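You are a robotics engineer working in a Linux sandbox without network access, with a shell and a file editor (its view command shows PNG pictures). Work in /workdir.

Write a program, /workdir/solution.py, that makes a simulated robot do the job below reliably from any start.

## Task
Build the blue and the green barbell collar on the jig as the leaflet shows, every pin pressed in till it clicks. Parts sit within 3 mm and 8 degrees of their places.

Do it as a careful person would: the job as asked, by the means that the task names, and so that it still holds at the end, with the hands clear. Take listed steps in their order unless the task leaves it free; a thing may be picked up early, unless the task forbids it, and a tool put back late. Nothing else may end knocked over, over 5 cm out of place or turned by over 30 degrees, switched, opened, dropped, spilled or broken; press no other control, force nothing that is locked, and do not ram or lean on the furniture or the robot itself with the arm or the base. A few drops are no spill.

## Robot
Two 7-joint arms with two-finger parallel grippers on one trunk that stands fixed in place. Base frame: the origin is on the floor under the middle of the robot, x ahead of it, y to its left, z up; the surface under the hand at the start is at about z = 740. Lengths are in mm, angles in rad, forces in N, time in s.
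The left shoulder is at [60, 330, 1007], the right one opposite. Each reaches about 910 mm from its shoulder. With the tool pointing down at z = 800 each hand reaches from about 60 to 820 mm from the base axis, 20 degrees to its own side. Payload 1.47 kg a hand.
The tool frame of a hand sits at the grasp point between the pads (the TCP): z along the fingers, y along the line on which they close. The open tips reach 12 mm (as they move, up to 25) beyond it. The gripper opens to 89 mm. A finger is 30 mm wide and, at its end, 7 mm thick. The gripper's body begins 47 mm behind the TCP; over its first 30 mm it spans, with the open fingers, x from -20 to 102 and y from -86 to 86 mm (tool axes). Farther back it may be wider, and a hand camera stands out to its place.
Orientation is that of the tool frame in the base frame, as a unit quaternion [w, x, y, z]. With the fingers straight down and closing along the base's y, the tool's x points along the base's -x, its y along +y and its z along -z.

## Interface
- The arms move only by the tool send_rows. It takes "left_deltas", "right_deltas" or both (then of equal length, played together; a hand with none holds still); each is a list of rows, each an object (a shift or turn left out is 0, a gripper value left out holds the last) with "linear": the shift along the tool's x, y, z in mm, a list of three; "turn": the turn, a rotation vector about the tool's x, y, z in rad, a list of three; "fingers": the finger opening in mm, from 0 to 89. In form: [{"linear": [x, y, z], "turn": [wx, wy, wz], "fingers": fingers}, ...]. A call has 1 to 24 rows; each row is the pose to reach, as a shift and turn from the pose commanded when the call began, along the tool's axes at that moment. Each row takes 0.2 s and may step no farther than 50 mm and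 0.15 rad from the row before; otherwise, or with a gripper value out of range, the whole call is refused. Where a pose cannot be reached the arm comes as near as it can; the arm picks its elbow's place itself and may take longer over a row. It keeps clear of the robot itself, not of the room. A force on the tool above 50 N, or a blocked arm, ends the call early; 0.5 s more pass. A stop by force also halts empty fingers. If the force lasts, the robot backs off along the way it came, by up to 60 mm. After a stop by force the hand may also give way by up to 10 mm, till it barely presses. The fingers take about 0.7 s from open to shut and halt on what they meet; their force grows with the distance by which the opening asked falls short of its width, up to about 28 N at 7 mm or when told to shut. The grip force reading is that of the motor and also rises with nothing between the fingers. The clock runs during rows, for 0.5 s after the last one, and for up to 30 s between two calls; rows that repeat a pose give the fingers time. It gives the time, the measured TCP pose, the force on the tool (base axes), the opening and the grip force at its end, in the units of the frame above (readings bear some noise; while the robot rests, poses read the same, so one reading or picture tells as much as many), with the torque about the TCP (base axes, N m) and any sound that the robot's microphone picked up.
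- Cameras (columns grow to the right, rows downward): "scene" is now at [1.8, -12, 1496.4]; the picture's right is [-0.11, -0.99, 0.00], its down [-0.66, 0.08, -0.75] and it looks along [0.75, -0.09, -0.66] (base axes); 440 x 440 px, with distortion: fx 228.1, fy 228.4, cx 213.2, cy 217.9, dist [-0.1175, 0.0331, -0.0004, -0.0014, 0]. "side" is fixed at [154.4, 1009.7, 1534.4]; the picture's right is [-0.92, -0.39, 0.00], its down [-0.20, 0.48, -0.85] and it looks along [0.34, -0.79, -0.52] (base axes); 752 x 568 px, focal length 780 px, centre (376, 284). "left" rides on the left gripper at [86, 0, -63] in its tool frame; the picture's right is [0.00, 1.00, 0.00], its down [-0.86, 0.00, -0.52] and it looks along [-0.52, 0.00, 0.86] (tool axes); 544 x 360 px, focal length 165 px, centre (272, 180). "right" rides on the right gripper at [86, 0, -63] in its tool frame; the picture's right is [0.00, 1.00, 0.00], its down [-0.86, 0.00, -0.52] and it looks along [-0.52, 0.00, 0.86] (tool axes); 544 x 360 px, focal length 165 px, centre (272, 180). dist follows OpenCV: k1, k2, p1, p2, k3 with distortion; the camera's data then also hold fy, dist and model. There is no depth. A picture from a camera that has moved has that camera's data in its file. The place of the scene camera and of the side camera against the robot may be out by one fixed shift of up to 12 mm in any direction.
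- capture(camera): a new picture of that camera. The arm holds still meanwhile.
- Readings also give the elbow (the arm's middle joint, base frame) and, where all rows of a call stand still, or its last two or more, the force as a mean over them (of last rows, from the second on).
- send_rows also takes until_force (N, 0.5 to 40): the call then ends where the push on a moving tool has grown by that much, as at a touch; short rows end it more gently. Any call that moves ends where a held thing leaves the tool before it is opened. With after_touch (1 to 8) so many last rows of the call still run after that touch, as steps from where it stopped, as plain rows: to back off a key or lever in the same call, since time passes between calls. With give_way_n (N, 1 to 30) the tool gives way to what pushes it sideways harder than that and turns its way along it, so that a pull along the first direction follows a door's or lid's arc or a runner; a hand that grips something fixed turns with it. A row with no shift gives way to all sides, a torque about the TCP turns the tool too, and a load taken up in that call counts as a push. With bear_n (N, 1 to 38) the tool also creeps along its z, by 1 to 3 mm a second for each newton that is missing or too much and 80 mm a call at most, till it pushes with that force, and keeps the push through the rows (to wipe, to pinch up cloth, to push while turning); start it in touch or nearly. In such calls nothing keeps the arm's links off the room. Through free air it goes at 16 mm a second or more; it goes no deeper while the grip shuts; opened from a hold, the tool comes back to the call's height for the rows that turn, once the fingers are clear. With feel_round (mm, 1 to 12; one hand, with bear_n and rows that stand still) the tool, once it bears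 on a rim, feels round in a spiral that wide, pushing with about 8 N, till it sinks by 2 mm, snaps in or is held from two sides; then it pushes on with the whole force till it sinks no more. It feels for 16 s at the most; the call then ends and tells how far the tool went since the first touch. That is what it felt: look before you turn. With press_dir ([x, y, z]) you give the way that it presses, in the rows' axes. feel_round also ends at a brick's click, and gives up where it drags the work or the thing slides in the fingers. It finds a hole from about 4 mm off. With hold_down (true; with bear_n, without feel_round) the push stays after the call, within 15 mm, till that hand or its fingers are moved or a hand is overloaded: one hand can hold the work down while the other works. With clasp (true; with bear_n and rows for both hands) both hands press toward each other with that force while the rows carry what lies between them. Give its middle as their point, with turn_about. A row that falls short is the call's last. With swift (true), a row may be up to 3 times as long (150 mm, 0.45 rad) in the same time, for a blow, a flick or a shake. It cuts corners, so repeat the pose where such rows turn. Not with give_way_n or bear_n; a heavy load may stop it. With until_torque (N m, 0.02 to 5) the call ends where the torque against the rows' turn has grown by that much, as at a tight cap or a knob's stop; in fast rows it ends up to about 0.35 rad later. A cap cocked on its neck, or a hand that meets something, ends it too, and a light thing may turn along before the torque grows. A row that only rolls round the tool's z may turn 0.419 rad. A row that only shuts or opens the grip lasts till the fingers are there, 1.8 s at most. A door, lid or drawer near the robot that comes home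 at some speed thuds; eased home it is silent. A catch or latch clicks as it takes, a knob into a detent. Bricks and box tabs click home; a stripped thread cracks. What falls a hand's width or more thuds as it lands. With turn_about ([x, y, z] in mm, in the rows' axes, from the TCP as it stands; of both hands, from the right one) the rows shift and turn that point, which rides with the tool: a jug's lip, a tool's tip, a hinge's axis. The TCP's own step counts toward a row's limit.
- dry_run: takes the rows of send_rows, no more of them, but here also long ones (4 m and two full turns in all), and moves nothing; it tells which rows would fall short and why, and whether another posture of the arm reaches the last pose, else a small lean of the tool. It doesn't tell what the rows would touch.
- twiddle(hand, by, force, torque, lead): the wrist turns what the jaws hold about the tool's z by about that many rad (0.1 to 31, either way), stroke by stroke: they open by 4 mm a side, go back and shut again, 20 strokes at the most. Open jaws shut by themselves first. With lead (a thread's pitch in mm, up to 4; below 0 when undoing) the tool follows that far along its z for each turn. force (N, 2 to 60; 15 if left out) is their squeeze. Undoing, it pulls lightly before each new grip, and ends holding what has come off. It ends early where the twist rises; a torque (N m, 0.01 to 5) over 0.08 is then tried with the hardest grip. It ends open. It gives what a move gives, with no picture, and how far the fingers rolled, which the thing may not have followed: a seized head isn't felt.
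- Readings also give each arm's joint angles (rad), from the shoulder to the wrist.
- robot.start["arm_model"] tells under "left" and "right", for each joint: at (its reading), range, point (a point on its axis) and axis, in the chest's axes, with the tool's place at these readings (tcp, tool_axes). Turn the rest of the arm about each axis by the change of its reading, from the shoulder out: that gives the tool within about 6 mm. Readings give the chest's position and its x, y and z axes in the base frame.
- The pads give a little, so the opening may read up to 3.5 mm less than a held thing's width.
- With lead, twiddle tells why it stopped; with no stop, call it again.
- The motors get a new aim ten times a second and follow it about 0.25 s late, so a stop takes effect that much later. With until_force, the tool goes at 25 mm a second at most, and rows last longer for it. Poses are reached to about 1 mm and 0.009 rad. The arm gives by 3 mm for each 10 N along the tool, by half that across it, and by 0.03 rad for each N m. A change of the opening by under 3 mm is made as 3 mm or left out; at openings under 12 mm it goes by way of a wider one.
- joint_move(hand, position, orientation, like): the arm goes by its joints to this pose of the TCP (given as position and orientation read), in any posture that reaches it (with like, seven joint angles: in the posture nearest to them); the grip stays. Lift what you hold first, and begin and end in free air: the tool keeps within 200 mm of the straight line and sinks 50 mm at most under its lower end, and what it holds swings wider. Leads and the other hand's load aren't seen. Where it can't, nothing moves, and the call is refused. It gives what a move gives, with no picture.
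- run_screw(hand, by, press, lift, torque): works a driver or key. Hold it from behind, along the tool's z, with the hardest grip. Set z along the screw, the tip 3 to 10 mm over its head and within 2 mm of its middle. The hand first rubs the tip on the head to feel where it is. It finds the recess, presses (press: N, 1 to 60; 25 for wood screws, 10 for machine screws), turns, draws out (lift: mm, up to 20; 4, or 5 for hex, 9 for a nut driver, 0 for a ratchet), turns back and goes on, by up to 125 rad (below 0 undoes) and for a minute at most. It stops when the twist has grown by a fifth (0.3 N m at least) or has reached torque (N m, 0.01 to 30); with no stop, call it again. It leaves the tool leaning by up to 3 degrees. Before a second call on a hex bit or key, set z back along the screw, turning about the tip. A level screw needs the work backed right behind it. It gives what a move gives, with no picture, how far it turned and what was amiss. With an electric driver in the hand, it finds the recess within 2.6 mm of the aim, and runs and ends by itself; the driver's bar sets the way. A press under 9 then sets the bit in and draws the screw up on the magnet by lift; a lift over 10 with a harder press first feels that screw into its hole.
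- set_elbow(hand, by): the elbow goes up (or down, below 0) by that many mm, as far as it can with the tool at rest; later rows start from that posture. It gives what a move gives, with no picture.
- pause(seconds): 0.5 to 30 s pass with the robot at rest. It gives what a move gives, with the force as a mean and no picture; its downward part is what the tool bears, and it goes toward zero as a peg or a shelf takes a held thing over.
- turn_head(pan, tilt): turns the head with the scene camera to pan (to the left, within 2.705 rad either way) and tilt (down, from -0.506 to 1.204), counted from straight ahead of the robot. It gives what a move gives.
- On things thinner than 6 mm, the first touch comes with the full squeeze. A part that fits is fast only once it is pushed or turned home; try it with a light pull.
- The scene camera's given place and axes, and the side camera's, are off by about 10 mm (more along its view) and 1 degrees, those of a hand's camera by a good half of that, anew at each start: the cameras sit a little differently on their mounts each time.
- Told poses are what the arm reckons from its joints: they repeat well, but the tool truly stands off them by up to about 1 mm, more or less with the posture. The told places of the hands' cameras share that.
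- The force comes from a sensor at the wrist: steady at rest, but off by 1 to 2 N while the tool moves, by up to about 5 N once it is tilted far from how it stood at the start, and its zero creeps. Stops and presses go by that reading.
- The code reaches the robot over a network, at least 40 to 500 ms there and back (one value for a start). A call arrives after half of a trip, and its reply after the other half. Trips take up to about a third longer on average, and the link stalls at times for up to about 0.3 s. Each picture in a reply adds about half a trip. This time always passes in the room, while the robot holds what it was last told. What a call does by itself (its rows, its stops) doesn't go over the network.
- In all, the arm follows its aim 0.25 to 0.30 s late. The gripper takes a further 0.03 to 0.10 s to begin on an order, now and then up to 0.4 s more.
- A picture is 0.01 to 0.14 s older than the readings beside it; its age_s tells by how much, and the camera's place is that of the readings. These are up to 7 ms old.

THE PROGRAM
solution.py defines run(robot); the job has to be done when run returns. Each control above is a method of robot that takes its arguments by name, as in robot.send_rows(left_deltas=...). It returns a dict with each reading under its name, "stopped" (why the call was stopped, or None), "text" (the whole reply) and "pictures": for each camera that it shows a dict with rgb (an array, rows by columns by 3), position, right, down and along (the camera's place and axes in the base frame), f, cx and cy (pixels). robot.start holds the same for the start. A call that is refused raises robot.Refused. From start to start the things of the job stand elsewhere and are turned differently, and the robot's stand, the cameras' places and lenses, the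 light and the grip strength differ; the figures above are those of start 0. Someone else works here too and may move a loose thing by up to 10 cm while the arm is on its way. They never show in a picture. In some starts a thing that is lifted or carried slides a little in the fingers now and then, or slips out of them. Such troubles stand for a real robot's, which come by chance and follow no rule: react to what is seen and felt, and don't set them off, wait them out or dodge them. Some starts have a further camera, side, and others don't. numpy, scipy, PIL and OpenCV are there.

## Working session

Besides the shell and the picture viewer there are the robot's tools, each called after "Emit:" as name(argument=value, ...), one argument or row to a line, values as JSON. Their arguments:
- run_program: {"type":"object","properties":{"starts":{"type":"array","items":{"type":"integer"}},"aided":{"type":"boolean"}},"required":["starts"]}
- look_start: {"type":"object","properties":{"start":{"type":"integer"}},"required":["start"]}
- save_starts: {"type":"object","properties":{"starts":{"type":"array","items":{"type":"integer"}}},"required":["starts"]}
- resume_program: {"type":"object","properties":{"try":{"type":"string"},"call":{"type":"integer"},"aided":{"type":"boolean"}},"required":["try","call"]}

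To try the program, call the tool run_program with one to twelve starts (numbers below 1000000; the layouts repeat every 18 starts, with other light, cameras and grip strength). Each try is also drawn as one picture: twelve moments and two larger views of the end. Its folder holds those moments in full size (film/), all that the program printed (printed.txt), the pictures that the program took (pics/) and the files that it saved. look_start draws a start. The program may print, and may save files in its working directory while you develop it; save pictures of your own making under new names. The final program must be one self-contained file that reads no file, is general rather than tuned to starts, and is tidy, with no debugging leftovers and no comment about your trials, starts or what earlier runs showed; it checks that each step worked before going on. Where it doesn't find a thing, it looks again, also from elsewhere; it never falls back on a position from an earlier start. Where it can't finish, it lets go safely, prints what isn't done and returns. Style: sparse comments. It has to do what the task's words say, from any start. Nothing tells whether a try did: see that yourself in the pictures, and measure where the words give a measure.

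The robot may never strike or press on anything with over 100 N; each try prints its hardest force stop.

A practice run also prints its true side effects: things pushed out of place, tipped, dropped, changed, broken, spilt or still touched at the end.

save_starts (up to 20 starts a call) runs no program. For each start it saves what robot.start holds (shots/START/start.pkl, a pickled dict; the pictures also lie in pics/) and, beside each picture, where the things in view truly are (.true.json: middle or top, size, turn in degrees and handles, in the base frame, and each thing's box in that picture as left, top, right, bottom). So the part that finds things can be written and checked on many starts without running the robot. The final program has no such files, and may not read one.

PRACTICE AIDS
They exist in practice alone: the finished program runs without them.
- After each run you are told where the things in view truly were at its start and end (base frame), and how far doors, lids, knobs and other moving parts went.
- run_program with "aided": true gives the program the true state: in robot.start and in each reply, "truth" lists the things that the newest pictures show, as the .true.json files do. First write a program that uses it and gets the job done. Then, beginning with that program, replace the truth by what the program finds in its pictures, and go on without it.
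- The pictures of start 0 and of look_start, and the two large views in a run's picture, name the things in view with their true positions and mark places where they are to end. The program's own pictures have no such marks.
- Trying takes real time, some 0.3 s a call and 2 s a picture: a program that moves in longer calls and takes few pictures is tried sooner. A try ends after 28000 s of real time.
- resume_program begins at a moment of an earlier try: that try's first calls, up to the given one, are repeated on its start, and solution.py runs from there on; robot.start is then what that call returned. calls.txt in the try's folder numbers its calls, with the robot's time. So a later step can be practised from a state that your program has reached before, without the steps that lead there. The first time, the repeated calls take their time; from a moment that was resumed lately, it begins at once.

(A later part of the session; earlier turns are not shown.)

```bash
cd /workdir && cat src/a_geo* src/b_shapes* src/c_vision*
```

```text
"""Builds the blue and the green barbell collar on the jig, in the leaflet's order.

Lengths are in mm, angles in rad unless called degrees, poses are 4 x 4 matrices in the base frame.
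"""
import contextlib
import functools
import itertools
from collections import defaultdict, namedtuple

import cv2
import numpy as np
from scipy.spatial import ConvexHull
from scipy.spatial.transform import Rotation

X, Y, Z = np.eye(3)
inv, norm, rad = np.linalg.inv, np.linalg.norm, np.radians


class Setback(Exception):
    """A step did not work out, but may be tried again."""


class OutOfReach(Setback):
    """The arm cannot get to a pose."""


class Deadlock(Exception):
    """The job cannot go on."""


# ---------------------------------------------------------------- poses

def frame(axes, place):
    pose = np.eye(4)
    pose[:3, :3], pose[:3, 3] = axes, place
    return pose


def shift(place):
    return frame(np.eye(3), place)


def turn(vector):
    return frame(cv2.Rodrigues(np.array(vector, float))[0], 0)


def flat(x, y, z, yaw):
    return shift((x, y, z)) @ turn(yaw * Z)


def about(point, motion):
    """Shifts by motion[:3] and turns by motion[3:] about the point."""
    return shift(point + motion[:3]) @ turn(motion[3:]) @ shift(-point)


def turn_of(pose):
    return Rotation.from_matrix(pose[:3, :3]).as_rotvec()


def moved(pose, points):
    return points @ pose[:3, :3].T + pose[:3, 3]


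def unit(vectors):
    return vectors / (norm(vectors, axis=-1, keepdims=True) + 1e-9)


def wrap(angle):
    return (angle + np.pi) % (2 * np.pi) - np.pi


def swing(start, end):
    """The least turn that takes one direction to another."""
    axis = np.cross(start, end)
    if norm(axis) < 1e-6:
        axis = 1e-9 * X
    return axis / norm(axis) * np.arctan2(norm(axis), start @ end)


def lattice(*spans):
    return np.stack(np.meshgrid(*spans, indexing='ij'), -1).reshape(-1, len(spans)).astype(float)


def round_kernel(radius):
    return cv2.getStructuringElement(cv2.MORPH_ELLIPSE, (2 * radius + 1, 2 * radius + 1))


def directions(count):
    """That many unit vectors, spread evenly."""
    z, angle = np.linspace(-1, 1, count), 2.39996 * np.arange(count)
    return np.c_[np.sqrt(1 - z * z) * np.cos(angle), np.sqrt(1 - z * z) * np.sin(angle), z]


DOWN, SPHERE = turn(np.pi * Y), directions(1500)


# ---------------------------------------------------------------- shapes

def polar(radius, degrees):
    return radius * np.stack([np.cos(rad(degrees)), np.sin(rad(degrees))], -1)


def bearing(vector):
    return np.degrees(np.arctan2(vector[1], vector[0]))


def arc(centre, radius, start, end, count):
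    return centre + polar(radius, np.linspace(start, end, count))


def disc(centre, radius):
    return arc(centre, radius, 0, 360, 49 if radius > 15 else 25)[:-1]


def box(x0, x1, y0, y1):
    return np.array([(x0, y0), (x1, y0), (x1, y1), (x0, y1)], float)


def spun(outline, degrees):
    return np.array(outline, float) @ turn(rad(degrees) * Z)[:2, :2].T


def capsule(start, end, radius):
    way = bearing(np.subtract(end, start))
    return np.vstack([arc(end, radius, way - 90, way + 90, 9), arc(start, radius, way + 90, way + 270, 9)])


def prism(outline, low, high, top=None):
    """The lower and the upper rim of an upright prism or frustum, anticlockwise."""
    way = 1 if cv2.contourArea(np.float32(outline), True) > 0 else -1
    return tuple(np.c_[rim[::way], np.full(len(rim), z)]
                 for rim, z in ((outline, low), (outline if top is None else top, high)))


class Solid:
    """A shape made of prisms, with marks (outlines of holes) on their upper faces."""
    CELL = 0.3

    def __init__(self, prisms, marks=(), step=1.5, grain=1.2):
        corners = np.vstack([rim for rims in prisms for rim in rims])
        self.low, self.high = corners.min(0), corners.max(0)
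        self.levels = np.unique(corners[:, 2])
        width, depth = ((self.high - self.low)[:2] / self.CELL).astype(int) + 5
        self.slabs = np.zeros((len(self.levels) + 1, depth, width), np.uint8)
        for rims in prisms:
            slim = min(rims, key=lambda rim: np.ptp(rim[:, 0]))
            outline = np.int32(np.round(((slim - self.low)[:, :2] / self.CELL + 2) * 16))
            for k in np.nonzero((self.levels > rims[0][0, 2]) & (self.levels <= rims[1][0, 2]))[0]:
                cv2.fillPoly(self.slabs[k], [outline], 1, shift=4)
        cells = lattice(*[np.linspace(a + .1, b - .1, int((b - a) / grain) + 2) for a, b in zip(self.low, self.high)])
        cells = cells[self.holds(cells)]
        buried = np.all([self.holds(cells + way * grain) for way in (X, Y, Z, -X, -Y, -Z)], 0)
        self.middle, self.skin = cells.mean(0), cells[~buried]
        self.radius = norm(corners - self.middle, axis=1).max()
        self.hull = corners[ConvexHull(corners).vertices]
        edges = [edge for rims in prisms for edge in self.prism_edges(*rims, step)]
        for outline, z in marks:
            points, runs, _ = self.along_rim(prism(outline, z, z)[0], step)
            edges.append((points, runs, 0 * runs + Z, 0 * runs + Z, np.ones(len(runs), bool)))
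        self.points, self.runs, self.face_a, self.face_b, self.sharp = map(np.concatenate, zip(*edges))

    def holds(self, points):
        cell = np.rint((points[..., :2] - self.low[:2]) / self.CELL + 2).astype(int)
        return self.slabs[np.searchsorted(self.levels, points[..., 2]), cell[..., 1].clip(0, self.slabs.shape[1] - 1),
                          cell[..., 0].clip(0, self.slabs.shape[2] - 1)] > 0

    @staticmethod
    def along_rim(rim, step):
        sides = np.roll(rim, -1, 0) - rim
        ends = np.r_[0, np.cumsum(norm(sides, axis=1))]
        count = max(12, int(ends[-1] / step))
        way = (np.arange(count) + .5) / count * ends[-1]
        side = np.searchsorted(ends, way) - 1
        runs = unit(sides[side])
        return rim[side] + runs * (way - ends[side])[:, None], runs, side

    def prism_edges(self, low, top, step):
        """Points on the exposed convex edges, each with its direction, its two faces' normals and its sharpness."""
        sides = unit(np.roll(low, -1, 0) - low)
        faces = unit(np.cross(sides, top - low))
        for rim, up in ((low, -Z), (top, Z)):
            points, runs, side = self.along_rim(rim, step)
            aside = .7 * (np.cross(runs, Z) - up)
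            free = ~self.holds(points + aside) & ~self.holds(points - aside)
            yield points[free], runs[free], faces[side][free], 0 * runs[free] + up, free[free]
        count = int((top - low)[0, 2] / step)
        corner = np.repeat(np.nonzero(np.cross(np.roll(sides, 1, 0), sides)[:, 2] > 0)[0], count)
        share = (np.arange(len(corner)) % max(count, 1) + .5) / max(count, 1)
        runs, before, after = (top - low)[corner], faces[corner - 1], faces[corner]
        points = low[corner] + runs * share[:, None]
        free = ~self.holds(points + .7 * before) & ~self.holds(points + .7 * after)
        yield points[free], unit(runs[free]), before[free], after[free], np.sum(before * after, 1)[free] < .6

    def rests(self):
        """The ways in which it can lie on the level 0, the usual one first."""
        planes, poses = ConvexHull(self.hull).equations, []
        heights = -planes[:, 3] - planes[:, :3] @ self.middle
        for k in np.argsort(heights + 99 * (planes[:, 2] > -.99)):
            down = planes[k, :3]
            foot = self.middle + down * heights[k]
            if (planes[:, :3] @ foot + planes[:, 3]).max() < .02 and all(pose[2, :3] @ down > -.93 for pose in poses):
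                poses.append(shift(-planes[k, 3] * Z) @ turn(swing(down, -Z)))
        return poses

    def settle(self, downs):
        """The directions of gravity at which it comes to rest when it is let go at these."""
        arms = self.hull - self.middle
        for step in np.linspace(.06, .005, 70):
            lowest = arms[(downs @ arms.T).argmax(1)]
            downs = unit(downs - step * unit(lowest - downs * np.sum(lowest * downs, 1, keepdims=True)))
        return downs

    def edges_from(self, eye):
        """Creases and outlines that face the eye, and points just clear of them."""
        front_a, front_b = (np.sum(face * (eye - self.points), 1) > 0 for face in (self.face_a, self.face_b))
        keep = (front_a != front_b) | (self.sharp & front_a)
        points = self.points[keep]
        return points, self.runs[keep], points + .7 * unit(self.face_a[keep] + self.face_b[keep])


# Collar parts share one frame: its origin is the foot of the jig's boss, x points right and y away.
BORE, RIM, HALF, TOP = 29.05, 38.86, 19.5, 39.5
KNUCKLES = polar(41.93, np.array([150, 30]))
POST, EYE = np.array([-16.75, -46]), np.array([16.75, -46])
HANDLE = np.array([(-26.3, -45.5), (-36, -38.8), (-47.8, -25), (-57.25, -18.2)])
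SLOTS = {'hinge jaw': 90, 'catch jaw': 206.8, 'lever jaw': 333.2}
BOSS_TOP, PLATE, PITCH = 19.5, 10, 46
PIN_LENGTH, HEAD, PAD_HEIGHT = 42, 9, 40


def jaw_wall(start, end, slot, cuts=()):
    """Outline of a jaw's wall between two bearings, cut back around the given knuckles."""
    rays = arc(0, 1, start, end, 100)
    outer = np.full(len(rays), RIM)
    for knuckle in cuts:
        depth = (rays @ knuckle) ** 2 - knuckle @ knuckle + 9.3 ** 2
        outer = np.where(depth > 0, np.minimum(outer, rays @ knuckle - np.sqrt(abs(depth))), outer)
    groove = [(10.56, 27.06), (10.56, 29.07), (4.82, 29.07), (6.62, 33.98)]
    groove = spun([(-x, y) for x, y in groove] + groove[::-1], slot - 90)
    return np.vstack([rays * outer[:, None], arc(0, BORE, end, slot + 21.3, 14)[:-1], groove,
                      arc(0, BORE, slot - 21.3, start, 14)[1:]])


def hinge_jaw():
    walls = [prism(jaw_wall(31.2, 148.8, 90), 0, HALF), prism(jaw_wall(31.2, 148.8, 90, KNUCKLES), HALF, TOP)]
    return Solid(walls + [prism(disc(k, 8.4), 0, HALF) for k in KNUCKLES], [(disc(k, 3.1), HALF) for k in KNUCKLES])


def side_jaw(with_post):
    mirror = np.array([1 if with_post else -1, 1])
    lug = np.vstack([arc(POST, 8.4, 160.3, 340.3, 13), POST + spun([(-14, 8.9), (-14, -8.9)], 250.3)])
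    span = (151.2, 264.8, SLOTS['catch jaw'])
    prisms = [prism(jaw_wall(*span, KNUCKLES[:1]) * mirror, 0, 20.4), prism(jaw_wall(*span) * mirror, 20.4, TOP),
              prism(disc(KNUCKLES[0] * mirror, 8.4), 20.4, TOP), prism(lug * mirror, 0, 19.3)]
    marks = [(disc(KNUCKLES[0] * mirror, 3.1), TOP)]
    if with_post:
        prisms += [prism(disc(POST, 4.05), 19.3, 35.9), prism(disc(POST, 4.05), 35.9, 37.7, disc(POST, 2.6))]
    else:
        marks.append((disc(EYE, 3.1), 19.3))
    return Solid(prisms, marks)


def locking_lever():
    notch = np.vstack([arc(POST, 9.5, 119.5, 423.5, 30), arc(POST, 4.45, 1.5, -178.5, 12)]) - (0, .9)
    bars = [capsule(EYE, (-7.9, -50.35), 4.57)] + [capsule(a, b, 4.56) for a, b in zip(HANDLE, HANDLE[1:])]
    return Solid([prism(outline, 0, HALF) for outline in [disc(EYE, 8.5), notch] + bars], [(disc(EYE, 3.05), HALF)])


def hinge_pin():
    """The origin lies under the head."""
    tip = HEAD - PIN_LENGTH
    return Solid([prism(disc(0, 5.9), 0, HEAD), prism(disc(0, 2.85), tip + 4, 0),
                  prism(disc(0, 1.4), tip, tip + 4, disc(0, 2.85))], step=1.0, grain=0.8)


def rubber_pad():
    """The origin lies at the foot of the plate's back, y points to the dovetail."""
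    prisms = []
    for full, slim in ((box(-10, 10, -3, 0), box(-7.8, 7.8, -3, 0)),
                       (np.array([(-4.3, 0), (4.3, 0), (6, 5), (-6, 5)]),
                        np.array([(-2.6, 0), (2.6, 0), (4, 4.5), (-4, 4.5)]))):
        prisms += [prism(slim, 0, 2.2, full), prism(full, 2.2, 37.8), prism(full, 37.8, PAD_HEIGHT, slim)]
    return Solid(prisms, step=1.2, grain=0.9)


def jig_plate():
    prisms = [prism(box(-140, 140, -78, 62), -9.4, -1.2)]
    for boss in ((-70, 0), (70, 0)):
        prisms += [prism(disc(boss, 25.05), -1.2, 17.3), prism(disc(boss, 25.05), 17.3, BOSS_TOP, disc(boss, 23.1))]
    return Solid(prisms, [(disc(screw, 3.55), .5) for screw in lattice((-131, 131), (-69, 53))], 3, 2)


def pad_rack():
    holes = [(disc(((k - 2.5) * PITCH, 48.2), 3.6), 34.9) for k in range(6)]
    return Solid([prism(box(-138, 138, -13.7, 34.3), 0, 15.9), prism(box(-138, 138, 34.3, 62.1), 0, 34.9)], holes, 3, 2)


def leaflet_board(height):
    """The leaflet up to that height, with the frames printed in its lowest row."""
    frames = [box(-203, 0, 10, 97), box(0, 203, 10, 97), box(32, 170, 14, 82)]
    return Solid([prism(box(-212, 212, 3, height), -3, 0)], [(outline, 0) for outline in frames], 6, 3)


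SOLIDS = {'jig': jig_plate(), 'rack': pad_rack(), 'leaflet': leaflet_board(308), 'leaflet row': leaflet_board(97),
          'hinge jaw': hinge_jaw(), 'catch jaw': side_jaw(True), 'lever jaw': side_jaw(False),
          'lever': locking_lever(), 'pin': hinge_pin(), 'pad': rubber_pad()}


class Thing:
    def __init__(self, kind, colour, pose):
        self.kind, self.colour, self.pose, self.solid = kind, colour, pose, SOLIDS[kind]

    @property
    def middle(self):
        return moved(self.pose, self.solid.middle)

    def offset(self, pose):
        """How far any part of it is from where it would be in that pose."""
        return norm(moved(self.pose, self.solid.hull) - moved(pose, self.solid.hull), axis=1).max()

    def overlap(self, others):
        """The share of its skin that lies within the other things."""
        skin = moved(self.pose, self.solid.skin)
        return sum(other.solid.holds(moved(inv(other.pose), skin)).mean() for other in others if other is not self)


# ---------------------------------------------------------------- pictures

CAMERA = frame(np.array([(0, 1, 0), (-.85586, 0, -.51721), (-.51721, 0, .85586)]).T, (86.15, 0, -62.7))
FINGER_PROFILE = ([(-.6, 1), (8.5, 1), (8.5, -19), (-.6, -19)], [(-.6, -17), (15, -17), (19, -41), (-.6, -41)],
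                  [(2, -38), (22, -36), (40, -58), (42, -75), (2, -55)])
RAY = np.r_[0:10:.7, 10:130:1.6]


def fingertip(gap):
    """How far the fingertips reach beyond the TCP."""
    return np.sqrt(55 ** 2 - (35.465 - (89 - gap) / 2) ** 2) - 29.84


def square(centre, half, cell):
    """A level grid of points, with rows along x and columns along y."""
    steps = np.arange(-int(half / cell), int(half / cell) + 1) * cell
    return centre + lattice(steps, steps, [0]).reshape(len(steps), -1, 3)


def indices(pixels):
    return tuple(np.int32(np.round(pixels[:, ::-1])).T)


class View:
    """A picture from a hand camera. 'slip' corrects the place that the arm reckoned."""

    def __init__(self, arm, picture, gap):
        left, _, right = np.linalg.svd(np.array([picture[axis] for axis in ('right', 'down', 'along')]).T)
        self.told = frame(left @ right, picture['position']) @ inv(CAMERA)
        self.arm, self.gap, self.slip = arm, gap, np.zeros(3)
        self.focal, self.centre = picture['f'], np.array([picture['cx'], picture['cy']]) - .5
        self.image = cv2.GaussianBlur(np.float32(picture['rgb']), (0, 0), .6)
< truncated lines 359-366 >
...roperty
    def camera(self):
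        return self.tool @ self.arm.mount

    def pixels(self, points):
        return self.centre + self.focal * points[..., :2] / np.maximum(points[..., 2:], 1)

    def project(self, points):
        return self.pixels(moved(inv(self.camera), points))

    def shows(self, pixels, border=2):
        return ((pixels > border) & (pixels < self.size - 1 - border)).all(-1)

    def ray_to(self, pixel, level):
        """The point at that height which the pixel shows."""
        camera = self.camera
        ray = camera[:3, :3] @ np.r_[pixel - self.centre, self.focal]
        return camera[:3, 3] + ray * (level - camera[2, 3]) / min(ray[2], -1)

    def sees(self, points, hidden=None):
        """The share of the points that lie in the picture, and neither behind the gripper nor in the hidden part."""
        pixels = self.project(points)
        free = self.gripper_mask() == 0 if hidden is None else (self.gripper_mask() | hidden) == 0
        return free[indices(pixels[self.shows(pixels)])].sum() / len(points)

    def stamp(self, clouds):
        mask = np.zeros(self.image.shape[:2], np.uint8)
        for pixels in map(self.project, clouds):
            mask[indices(pixels[self.shows(pixels, -.4)])] = 1
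        return mask

    def cover(self, things, margin):
        """The pixels that the things take up."""
        mask = self.stamp(moved(thing.pose, thing.solid.skin) for thing in things)
        return cv2.dilate(cv2.morphologyEx(mask, cv2.MORPH_CLOSE, round_kernel(3)), round_kernel(margin))

    def clutter(self, things, bases, margin):
        """The pixels that the things take up, but of the bases among them only those on their edges."""
        edges = self.stamp(moved(base.pose, self.trace(base, [], 0)[0]) for base in bases)
        return self.cover([thing for thing in things if thing not in bases], margin) | cv2.dilate(edges, round_kernel(2))

    def taken(self, things):
        """The pixels that show the gripper or, by their place and colour, one of the things."""
        mask = self.gripper_mask() > 0
        for colour in {thing.colour for thing in things} - {'grey'}:
            place = self.cover([thing for thing in things if thing.colour == colour], 2) > 0
            mask |= place & (colour in ('motley', 'steel') or self.material(colour) > .3)
        return mask

    def gripper_mask(self):
        if self.masked[0] is self.arm.mount:
            return self.masked[1]
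        mask, tip, half = np.zeros(self.image.shape[:2], np.uint8), fingertip(self.gap), self.gap / 2
        blocks = [lattice((-38, 39), (-55, 55), (-53, -75))]
        for side in (-1, 1):
            links = [[(half + y, tip + z) for y, z in outline] for outline in FINGER_PROFILE]
            links.append([(half + 2, tip - 42), (half + 40, tip - 58), (48, -88), (10, -76)])
            blocks += [np.array([(x, side * y, z) for x in (-wide, wide) for y, z in link])
                       for link, wide in zip(links, (17, 17, 20, 21))]
        for block in blocks:
            outline = self.pixels(moved(inv(self.arm.mount), block)).clip(-3000, 3000)
            cv2.fillConvexPoly(mask, cv2.convexHull(np.int32(np.round(outline))), 1)
        self.masked = self.arm.mount, mask
        return mask

    def in_sight(self, points, things, border):
        """The indices of the points that neither the gripper nor the things hide."""
        eye, pixels = self.camera[:3, 3], self.project(points)
        keep = np.nonzero(self.shows(pixels, border))[0]
        keep = keep[(self.gripper_mask()[indices(pixels[keep])] == 0) | (moved(inv(self.tool), points[keep])[:, 0] > 18)]
        for thing in dict.fromkeys(things):
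            start, towards = points[keep], unit(eye - points[keep])
            along = np.sum((thing.middle - start) * towards, 1).clip(0, RAY[-1])
            near = norm(start + towards * along[:, None] - thing.middle, axis=1) < thing.solid.radius
            rays = start[near, None] + towards[near, None] * RAY[:, None]
            near[near] = thing.solid.holds(moved(inv(thing.pose), rays)).any(1)
            keep = keep[~near]
        return keep

    def trace(self, thing, others, border):
        """The thing's edge points (in its own frame) that the camera can see, their pixels and the normals there."""
        points, runs, clear = thing.solid.edges_from(moved(inv(thing.pose), self.camera[:3, 3]))
        keep = self.in_sight(moved(thing.pose, clear), [thing] + others, border)
        pixels, ahead = (self.project(moved(thing.pose, points[keep] + step * runs[keep])) for step in (0, .1))
        return points[keep], pixels, unit(ahead - pixels)[:, ::-1] * (1, -1)

    def sample(self, thing, others, colour):
        """How much each pixel in which the thing should show looks like that material."""
        points = moved(thing.pose, thing.solid.skin[::2])
        points = points + 1.5 * unit(self.camera[:3, 3] - points)
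        pixels = self.project(points[self.in_sight(points, [thing] + others, 2)])
        return self.material(colour)[indices(np.unique(np.round(pixels), axis=0))]

    def find_steps(self, pixels, normals, reach):
        """How far along each normal the picture has an edge, and a weight for its contrast."""
        way = np.arange(-reach - 1, reach + 1.01, .5)
        line = pixels[:, None] + normals[:, None] * way[:, None]
        aside = .7 * normals[:, None, ::-1] * (1, -1)
        profile = sum(cv2.remap(self.image, np.float32(line + s * aside), None, cv2.INTER_CUBIC) for s in (-1, 1)) / 2
        slope = norm(profile[:, 2:] - profile[:, :-2], axis=2)
        before, here, after, way = slope[:, :-2], slope[:, 1:-1], slope[:, 2:], way[2:-2]
        score = np.where((here > before) & (here >= after), here ** .6 * np.exp(-(way / reach) ** 2), 0)
        best = np.arange(len(score)), score.argmax(1)
        before, here, after = before[best], here[best], after[best]
        offset = way[best[1]] + .25 * (before - after) / np.minimum(before - 2 * here + after, -1e-6)
        found = (score[best] > 0) & (here > 2)
        return np.where(found, offset, reach), np.where(found, np.minimum(here / 12, 1), 0)

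    def material(self, colour):
        """For each pixel, from 0 to 1, how much it looks like that material."""
        if not self.maps:
            pixels = self.image[self.gripper_mask() == 0][::7]
            light = pixels.mean(1)
            grey = pixels[(np.ptp(pixels, axis=1) < .4 * light) & (light >= np.percentile(light, 60))]
            white = np.median(grey if len(grey) > 100 else pixels, 0) + 1
            red, green, blue = cv2.split(np.float32(self.image / white))

            def over(a, b, low, high):
                return (((a - b) / (a + b + .06) - low) / (high - low)).clip(0, 1)
            maps = {'blue': over(blue, red, .08, .17) * over(blue, green, .03, .08),
                    'green': over(green, red, .06, .13) * over(green, blue, .02, .06),
                    'red': over(red, green, .09, .18) * over(blue - .25 * green, green - .25 * red, -.06, 0),
                    'wood': over(red, blue, .08, .18) * over(green, blue, .02, .07) * over(green, red, -.3, -.22)}
            plain, bright = 1 - sum(maps.values()).clip(0, 1), np.maximum(np.maximum(red, green), blue)
            maps['black'] = plain * over(1, bright, .44, .53)
            light = np.uint8(self.image.mean(2).clip(0, 255))
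            level = np.float32(cv2.medianBlur(light, 27))
            maps['steel'] = plain * (cv2.GaussianBlur(abs(light - level), (0, 0), 1) / (level + 30) / .06 - .4).clip(0, 1)
            self.maps = {name: np.uint8(255 * like) for name, like in maps.items()}
        return self.maps[colour] / np.float32(255)

    def resample(self, image, cells):
        """What an image shows at a grid of points, and which of them show."""
        pixels = np.float32(self.project(cells).clip(-9, 9999))
        known = cv2.remap(1 - self.gripper_mask(), pixels, None, cv2.INTER_NEAREST)
        return cv2.remap(image, pixels, None, cv2.INTER_LINEAR), known


def adjust(put, spread, pairs, scene, reaches):
    """Fits the numbers that put() applies, with their expected spread, so that each (view, thing) pair's
    edges lie on the picture's. Returns the share of edge points that agree, and their count."""
    numbers, prior = np.zeros(len(spread)), np.array(spread, float) ** -2
    share = count = 0
    for reach in reaches:
        put(numbers)
        found = []
        for view, thing in pairs:
            points, pixels, normals = view.trace(thing, scene, reach + 3)
            if len(points) > 3:
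                found.append((view, thing, points, pixels, normals) + view.find_steps(pixels, normals, reach))
        if not found:
            return 0, 0
        offsets, weights = (np.concatenate([item[k] for item in found]) for k in (5, 6))
        slopes = np.zeros((len(offsets), len(numbers)))
        for k, probe in enumerate(np.eye(len(numbers)) * 1e-4):
            put(numbers + probe)
            slopes[:, k] = np.concatenate([np.sum((view.project(moved(thing.pose, points)) - pixels) * normals, 1)
                                           for view, thing, points, pixels, normals, _, _ in found]) / 1e-4
        step = 0 * numbers
        for width in np.array([3, 3, 2, 1, 1, 1]) * max(.3, .15 * reach):
            weighted = slopes.T * weights / (1 + ((offsets - slopes @ step) / width) ** 2)
            step = np.linalg.solve(weighted @ slopes + np.diag(prior), weighted @ offsets - prior * numbers)
        numbers += step
        share, count = np.mean((abs(offsets - slopes @ step) < .7) & (weights > 0)), len(offsets)
    put(numbers)
    return share, count


def fit_pose(thing, views, scene, reaches, spread):
    """Moves the thing onto its edges in the views, by shifts and turns that have this spread."""
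    start, middle = thing.pose, thing.middle

    def put(motion):
        thing.pose = about(middle, motion) @ start
    return adjust(put, spread, [(view, thing) for view in views], scene, reaches)


def support(thing, views, scene):
    """The share of the thing's visible edge points that lie on a clear edge in the views, and their count."""
    hits = [np.zeros(0)]
    for view in views:
        points, pixels, normals = view.trace(thing, scene, 5)
        if len(points):
            offsets, weights = view.find_steps(pixels, normals, 2)
            hits.append(weights * (abs(offsets) < .8))
    hits = np.concatenate(hits)
    return hits.sum() / max(len(hits), 20), len(hits)


def cast(eye, points, spot, cell):
    """Where the rays from the eye through the points meet the spot's level, in cells from the spot."""
    hits = eye + (points - eye) * ((eye[2] - spot[2]) / np.maximum(eye[2] - points[:, 2], 20))[:, None]
    return (hits - spot)[:, :2] / cell


def scatter(cells, values, size):
    grid = np.zeros((2 * size + 1, 2 * size + 1) + values.shape[1:], np.float32)
    keep = (abs(cells) < size).all(1)
    np.add.at(grid, tuple(np.int32(np.round(cells[keep] + size)).T), values[keep])
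    return grid


def doubled(vectors):
    """Directions with their angle doubled, so that opposite ones agree."""
    x, y = np.moveaxis(unit(vectors), -1, 0)
    return np.stack([x * x - y * y, 2 * x * y], -1)


class OutlineCue:
    """Matches a shape's outline with the patches of one material, heeding nothing of the other things."""

    def __init__(self, colour, views, others):
        self.images = {view: np.float32((2 * view.material(colour) - 1) * ~view.taken(others)) for view in views}

    def ground(self, view, cells):
        return view.resample(self.images[view], cells)[0]

    def stencil(self, eye, solid, pose, spot, cell, limit):
        cells = cast(eye, moved(pose, solid.skin), spot, cell)
        size = min(limit, int(abs(cells).max()) + 5)
        inside = np.zeros((2 * size + 1, 2 * size + 1), np.uint8)
        inside[tuple(np.int32(np.round(cells.clip(-size, size) + size)).T)] = 1
        inside = cv2.morphologyEx(inside, cv2.MORPH_CLOSE, round_kernel(1))
        around = cv2.dilate(inside, round_kernel(3)) - inside
        return np.float32(inside / inside.sum() - around / max(around.sum(), 1)) / 2


class EdgeCue:
    """Matches the directions of a shape's edges with those in the picture."""

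    def slopes(self, view, cells):
        light, known = view.resample(np.log(view.image.mean(2) + 10), cells)
        return np.dstack([cv2.Sobel(light, -1, 0, 1), cv2.Sobel(light, -1, 1, 0)]) / 8, known

    def ground(self, view, cells):
        slope, known = self.slopes(view, cells)
        weight = np.tanh(norm(slope, axis=2) / .03) ** 2 * cv2.erode(known, round_kernel(2))
        return cv2.GaussianBlur(np.float32(doubled(slope) * weight[..., None]), (0, 0), .7)

    def stencil(self, eye, solid, pose, spot, cell, limit):
        points, runs, _ = solid.edges_from(moved(inv(pose), eye))
        cells = cast(eye, moved(pose, points), spot, cell)
        ways = cast(eye, moved(pose, points + .1 * runs), spot, cell) - cells
        return scatter(cells, -doubled(ways) / len(cells), min(limit, int(abs(cells).max()) + 2))


class DetailCue(EdgeCue):
    """Matches the edges of a small thing, heeding neither soft shadows nor the edges of the other things."""

    def __init__(self, views, others, bases):
        self.free = {view: 1 - view.clutter(others, bases, 0) for view in views}

    def slopes(self, view, cells):
        slope, known = super().slopes(view, cells)
        known &= view.resample(self.free[view], cells)[0]
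        return slope - cv2.GaussianBlur(slope * known[..., None], (0, 0), 3), known

    def ground(self, view, cells):
        directions = super().ground(view, cells)
        return directions - cv2.GaussianBlur(directions, (0, 0), 7)


def match(views, cue, solid, stances, centre, leeway, cell=2.0):
    """Slides the solid in each stance over the ground near the centre: (score, pose), the best first."""
    results, grounds = [], {}
    slack, limit = int(leeway / cell), int(2 * solid.radius / cell) + 6
    for stance in stances:
        middle = moved(stance, solid.middle)
        spot = np.r_[centre[:2], round(middle[2])]
        if spot[2] not in grounds:
            grounds[spot[2]] = [cue.ground(view, square(spot, (slack + limit + .5) * cell, cell)) for view in views]
        pose, scores = shift((spot - middle) * (1, 1, 0)) @ stance, 0
        for view, ground in zip(views, grounds[spot[2]]):
            stencil = cue.stencil(view.camera[:3, 3], solid, pose, spot, cell, limit)
            window = slice(limit - len(stencil) // 2, 2 * slack + limit + len(stencil) // 2 + 1)
            scores = scores + cv2.matchTemplate(ground[window, window], stencil, cv2.TM_CCORR) / len(views)
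        best = np.array(np.unravel_index(scores.argmax(), scores.shape))
        results.append((float(scores.max()), shift(np.r_[(best - slack) * cell, 0]) @ pose))
    return sorted(results, key=lambda result: -result[0])
```

```bash
cd /workdir && sed -n 28,45p src/c_vision*; cat src/d_arm* src/e_room*
```

```text
    def __init__(self, arm, picture, gap):
        left, _, right = np.linalg.svd(np.array([picture[axis] for axis in ('right', 'down', 'along')]).T)
        self.told = frame(left @ right, picture['position']) @ inv(CAMERA)
        self.arm, self.gap, self.slip = arm, gap, np.zeros(3)
        self.focal, self.centre = picture['f'], np.array([picture['cx'], picture['cy']]) - .5
        self.image = cv2.GaussianBlur(np.float32(picture['rgb']), (0, 0), .6)
        self.size = np.array(self.image.shape[1::-1])
        self.maps, self.masked = {}, (None, None)

    @property
    def tool(self):
        return shift(self.slip + self.arm.offset) @ self.told

    @property
    def camera(self):
        return self.tool @ self.arm.mount



# ---------------------------------------------------------------- arms

def stance_of(pose):
    """Splits a tool pose into its place, its lean from straight down and its yaw."""
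    lean = swing(-Z, pose[:3, 2])
    upright = turn(-lean) @ pose @ DOWN
    return np.r_[pose[:3, 3], lean[:2], np.arctan2(upright[1, 0], upright[0, 0])]


def pose_of(stance):
    return shift(stance[:3]) @ turn((stance[3], stance[4], 0)) @ turn(stance[5] * Z) @ DOWN


def steps_between(start, end, stride=45, twist=.14):
    """Stances from after the start to the end, no farther apart than a row may step."""
    way = end - start
    count = int(max(norm(way[:3]) / stride, (norm(way[3:5]) + abs(way[5])) / twist)) + 1
    return [start + way * k / count for k in range(1, count + 1)]


def row(start, pose):
    step = inv(start) @ pose
    return {'linear': step[:3, 3].tolist(), 'turn': turn_of(step).tolist()}


class Link:
    """The robot and its latest readings."""

    def __init__(self, robot):
        self.robot, self.readings, self.clicks = robot, robot.start, 0

    def call(self, control, **arguments):
        try:
            self.readings = getattr(self.robot, control)(**arguments)
        except self.robot.Refused as refusal:
            raise Setback(f'{control} was refused: {refusal}') from None
        self.clicks += any(sound in str(self.readings.get('heard')) for sound in ('snap', 'click'))
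        return self.readings


class Arm:
    def __init__(self, link, side):
        self.link, self.side, self.sign = link, side, 1 if side == 'left' else -1
        start = link.robot.start
        self.shoulder = (np.array(start['chest position'])
                         + np.array(start['arm_model'][side]['point'][1]) @ np.array(start['chest axes']))
        self.waiting = flat(300, self.sign * 560, 1020, self.sign * rad(90)) @ DOWN
        self.mount, self.offset, self.bias, self.skews = CAMERA, np.zeros(3), np.zeros(3), []
        self.load, self.held, self.width = None, None, 0

    def read(self, name):
        return np.array(self.link.readings[f'{self.side}_{name}'], float)

    @property
    def gap(self):
        return float(self.read('finger_gap'))

    @property
    def waits(self):
        return norm((self.pose - self.waiting)[:3, 3]) < 40

    @property
    def holds(self):
        return self.load is not None and abs(self.gap - self.width) < 3

    @property
    def pose(self):
        w, x, y, z = self.read('orientation')
        return frame(Rotation.from_quat((x, y, z, w)).as_matrix(), self.read('position') + self.bias + self.offset)

    def wrist(self, pose):
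        """With the elbow up, roughly: where the sixth joint lies, how far the seventh is turned, and how far the wrist
        is from being straight or bent backwards."""
        back = pose[:3, 3] - 247 * pose[:3, 2]
        out = unit((back - self.shoulder) * (1, 1, 0))
        line = back - 70 * out - self.shoulder
        slope = np.arctan2(line[2], line @ out) - np.arccos(np.clip((norm(line) ** 2 + 34600) / (702 * norm(line)), -1, 1))
        forearm, side = out * np.cos(slope + .45) + Z * np.sin(slope + .45), np.array([-out[1], out[0], 0])
        x, y, _ = -forearm @ pose[:3, :3]
        bend = np.hypot(pose[:3, 2] @ side, max(0, pose[:3, 2] @ np.cross(side, forearm)))
        return back + 76 * unit(pose[:3, :2] @ (x, y)), wrap(self.sign * np.arctan2(y, x) - np.pi), bend

    def stretch(self, pose):
        return norm(self.wrist(pose)[0] - self.shoulder)

    def strain(self, pose):
        """A cost that grows near the ends of the arm's reach and of the wrist's turn."""
        joint, roll, bend = self.wrist(pose)
        stretch = norm(joint - self.shoulder)
        if not 230 < stretch < 643 or abs(roll) > 2.95 or bend < .33:
            return np.inf
        return max(0, stretch - 610) / 25 + max(0, 300 - stretch) / 40 + 2 * max(0, abs(roll) - 2.4) + 8 * max(0, .6 - bend)

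    def wound(self, start, roll, pose):
        """The pose as a stance, with the yaw that keeps the wrist within its turn on the way there."""
        end = stance_of(pose)
        end[5] = start[5] + wrap(end[5] - start[5])
        for share in np.linspace(0, 1, 7):
            roll += wrap(self.wrist(pose_of(start + (end - start) * share))[1] - roll)
        end[5] += self.sign * (wrap(roll) - roll)
        return end

    def stances(self, poses):
        """The present stance and those of the poses."""
        chain, roll = [stance_of(self.pose)], self.read('joint angles')[6]
        for pose in poses:
            chain.append(self.wound(chain[-1], roll, pose))
            roll = self.wrist(pose)[1]
        return chain

    def reaches(self, chain):
        """Whether the arm, as it stands, could follow the chain of stances."""
        legs = [(a, b) for a, b in zip(chain, chain[1:]) if norm(b - a) > 1e-3]
        for twist in (.5, .8, 1.2, 2):
            poses = [pose_of(step) for a, b in legs for step in steps_between(a, b, 900, twist)]
            if len(poses) <= 24:
                break
        rows, last = [row(self.pose, pose) for pose in poses], 0 * X
        for step in rows:
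            turns = step['turn'] - np.outer((0, 2 * np.pi), unit(np.array(step['turn'])))
            last = turns[norm(turns - last, axis=1).argmin()]
            step['turn'] = last.tolist()
        try:
            answer = self.link.robot.dry_run(**{f'{self.side}_deltas': rows})
        except self.link.robot.Refused as refusal:
            LOG('dry run refused', refusal)
            return True
        if answer.get(f'{self.side} hand would fall short'): LOG('   dry', len(poses), self.read('joint angles'), answer['text'][:250])
        return not answer.get(f'{self.side} hand would fall short')

    def run(self, chain, fingers=None, rest=0, stride=45, **options):
        """Moves through a chain of stances. Returns whether it ended at the force that the options ask for."""
        poses = [pose_of(step) for a, b in zip(chain, chain[1:]) for step in steps_between(a, b, stride)]
        poses += poses[-1:] * rest
        aim, grip = pose_of(chain[0]), {} if fingers is None else {'fingers': float(np.clip(fingers, 0, 89))}
        while poses:
            batch, poses = poses[:22], poses[22:]
            rows = {f'{self.side}_deltas': [{**row(aim, pose), **grip} for pose in batch]}
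            reply, aim = self.link.call('send_rows', **rows, **options), batch[-1]
            if 'as was asked' in str(reply['stopped']):
                return True
            if reply['stopped']:
                raise Setback(reply['stopped'])
            miss = inv(aim) @ self.pose
            if 'out of reach' in reply['text'] and max(norm(miss[:3, 3]), 60 * norm(turn_of(miss))) > (2 if options else 12):
                raise OutOfReach(f'the {self.side} arm fell short')
        return False

    def move(self, pose, fingers=None, rest=0, stride=45):
        self.run(self.stances([pose]), fingers, rest, stride)

    def settle(self, pose, within=.3):
        """Moves to a pose nearby and corrects what the arm misses it by."""
        for _ in range(4):
            if self.run(self.stances([pose]), rest=1, stride=5, until_force=4):
                raise Setback('the hand met something')
            miss = inv(pose) @ self.pose
            if norm(miss[:3, 3]) < within and norm(turn_of(miss)) < within / 50:
                return
        if norm(miss[:3, 3]) > 2.5:
            raise OutOfReach(f'the {self.side} arm fell short')

    def feel(self, way, force, stride=5):
        """Shifts the tool till it meets that force. Returns how far it stayed from the end of the way."""
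        end = shift(way) @ self.pose
        self.run(self.stances([end]), stride=stride, until_force=force)
        return float((end - self.pose)[:3, 3] @ unit(way))

    def press(self, depth, force):
        """Pushes straight down till it clicks, at most that far and that hard, and backs off. Returns how far it got.

        Under load the arm creeps sideways and would drag the work along, so each short step steers against that."""
        start, zero, clicks = self.pose[:3, 3], self.read('force'), self.link.clicks
        asked = gone = load = np.zeros(3)
        while self.link.clicks == clicks and load[2] < force and -gone[2] < depth and -asked[2] < depth + 1.5 * force:
            step = np.r_[(.15 * load - .6 * gone)[:2].clip(-1.5, 1.5), -2.2]
            self.move(shift(step) @ self.pose, rest=2)
            asked, gone, load = asked + step, self.pose[:3, 3] - start, self.read('force') - zero
            LOG('  push', gone, load, self.link.clicks - clicks)
        self.move(shift(gone - asked + 2 * Z) @ self.pose, stride=6)
        return -gone[2]

    def grip(self, opening):
        self.link.call('send_rows', **{f'{self.side}_deltas': [{'fingers': float(np.clip(opening, 0, 89))}] * 2})
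        return self.gap

    def unfold(self):
        """Goes to the waiting place by the joints, which leaves the elbow up."""
        x, y, z, w = Rotation.from_matrix(self.waiting[:3, :3]).as_quat()
        self.link.call('joint_move', hand=self.side, position=self.waiting[:3, 3].tolist(), orientation=[w, x, y, z],
                       like=[-.15, -.35, 0, 2.3, 0, 1.2, -1.9])

    def look(self):
        view = View(self, self.link.robot.capture(camera=self.side)['pictures'][self.side], self.gap)
        self.skews.append(view.told[:3, 3] - self.read('position'))
        self.trust(view)
        return view

    def trust(self, view):
        """Reckons the tool's place from now on as the view does."""
        self.bias = np.median(self.skews, 0) + view.slip


# ---------------------------------------------------------------- room to move

RING = np.c_[np.vstack([(0, 0), polar(1, np.arange(0, 360, 45))]), np.zeros(9)]
BODY = np.vstack([lattice(*[np.linspace(a, b, int((b - a) / 14) + 2) for a, b in block]) for block in (
    ((-38, 38), (-55, 55), (-160, -53)), ((38, 102), (-50, 50), (-95, -47)),
    ((-90, -38), (-35, 35), (-170, -110)), ((-48, 48), (-48, 48), (-290, -160)))])
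BODY = BODY[np.unique(np.r_[ConvexHull(BODY).vertices, np.nonzero(BODY[:, 2] > -70)[0], np.arange(0, len(BODY), 3)])]
FINGER = lattice(np.linspace(-16, 16, 11), (0, .5, 1), np.r_[0:20:3, 20:76:7])


def finger_points(gap):
    wide, share, back = FINGER.T
    points = np.c_[wide, gap / 2 + share * np.interp(back, (0, 36, 58, 75), (7, 21.5, 40, 42)), fingertip(gap) - back]
    return np.vstack([points, points * (1, -1, 1)])


class Relief:
    """The heights of the table and of the things on it, on a 1 mm grid."""
    CORNER, SIZE = np.array([100, -850]), np.array([1100, 1700])

    def __init__(self, ground, things):
        heights = ground.copy()
        for thing in things:
            points = moved(thing.pose, np.vstack([thing.solid.skin, thing.solid.points]))
            np.maximum.at(heights, self.cells(points), np.float32(points[:, 2]))
        self.fine = cv2.morphologyEx(heights, cv2.MORPH_CLOSE, np.ones((5, 5), np.uint8))
        self.coarse = cv2.dilate(self.fine, np.ones((17, 17), np.uint8))

    def cells(self, points):
        cells = np.rint(points[..., :2] - self.CORNER).astype(int).clip(0, self.SIZE - 1)
        return cells[..., 0], cells[..., 1]

    def above(self, points, margin=None):
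        """How high the points are above what is under them, or within the margin of that."""
        if margin is None:
            return float((points[:, 2] - self.coarse[self.cells(points)]).min())
        return float((points[:, 2] - self.fine[self.cells(points + margin * RING[:, None])]).min())

    def room(self, pose, gap):
        """How far the fingers keep from things as they come down to the pose; below 0 if the hand does not fit."""
        body, fingers, room = moved(pose, BODY), moved(pose, finger_points(gap)), -1
        for margin in (0, 1, 2, 3, 4.5, 6):
            if self.above(fingers, margin) < 0:
                break
            room = margin
        if room < 0 or self.above(body) > 6:
            return room
        return 0 if self.above(body, 4) > 3 else -1

    def route(self, arm, chain, points, floor):
        """Stances from the first to the last of the chain that keep the points above the floor and clear of things."""
        start, end = chain
        routes = []
        for back in (0, 40, 90, 150, 220):
            drawn = [np.r_[min(stance[0], max(start[0], end[0]) - back), stance[1:]] for stance in chain]
            ends = [start] + drawn * bool(back) + [end]
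            steps = [start] + [step for a, b in zip(ends, ends[1:]) for step in steps_between(a, b, 12)]
            clouds = [moved(pose_of(step), points) for step in steps]
            level = max(step[2] + 10 - min(self.above(cloud), cloud[:, 2].min() - floor) for step, cloud in zip(steps, clouds))
            raised = [np.r_[step[:2], max(step[2], level), step[3:]] for step in ends]
            path = [step for a, b in zip(raised, raised[1:]) for step in steps_between(a, b)]
            stiff = sum(arm.stretch(pose_of(step)) > 646 or arm.stretch(pose_of(step)) < 200 for step in path)
            routes.append((level + .3 * back + 40 * stiff, back, raised))
            if level < min(start[2], end[2]) + 10 and not stiff:
                break
        return [start] + min(routes)[2] + [end]


def gaze(target, distance, yaw, pitch):
    """A tool pose whose camera has the target in clear view, ahead of the fingers."""
    slant = np.interp(distance, (110, 170), (.08, .35))
    sight = CAMERA[:3, 3] + distance * np.array([-np.sin(slant), 0, np.cos(slant)])
    return shift(target) @ turn(yaw * Z) @ DOWN @ turn(pitch * Y) @ shift(-sight)
```

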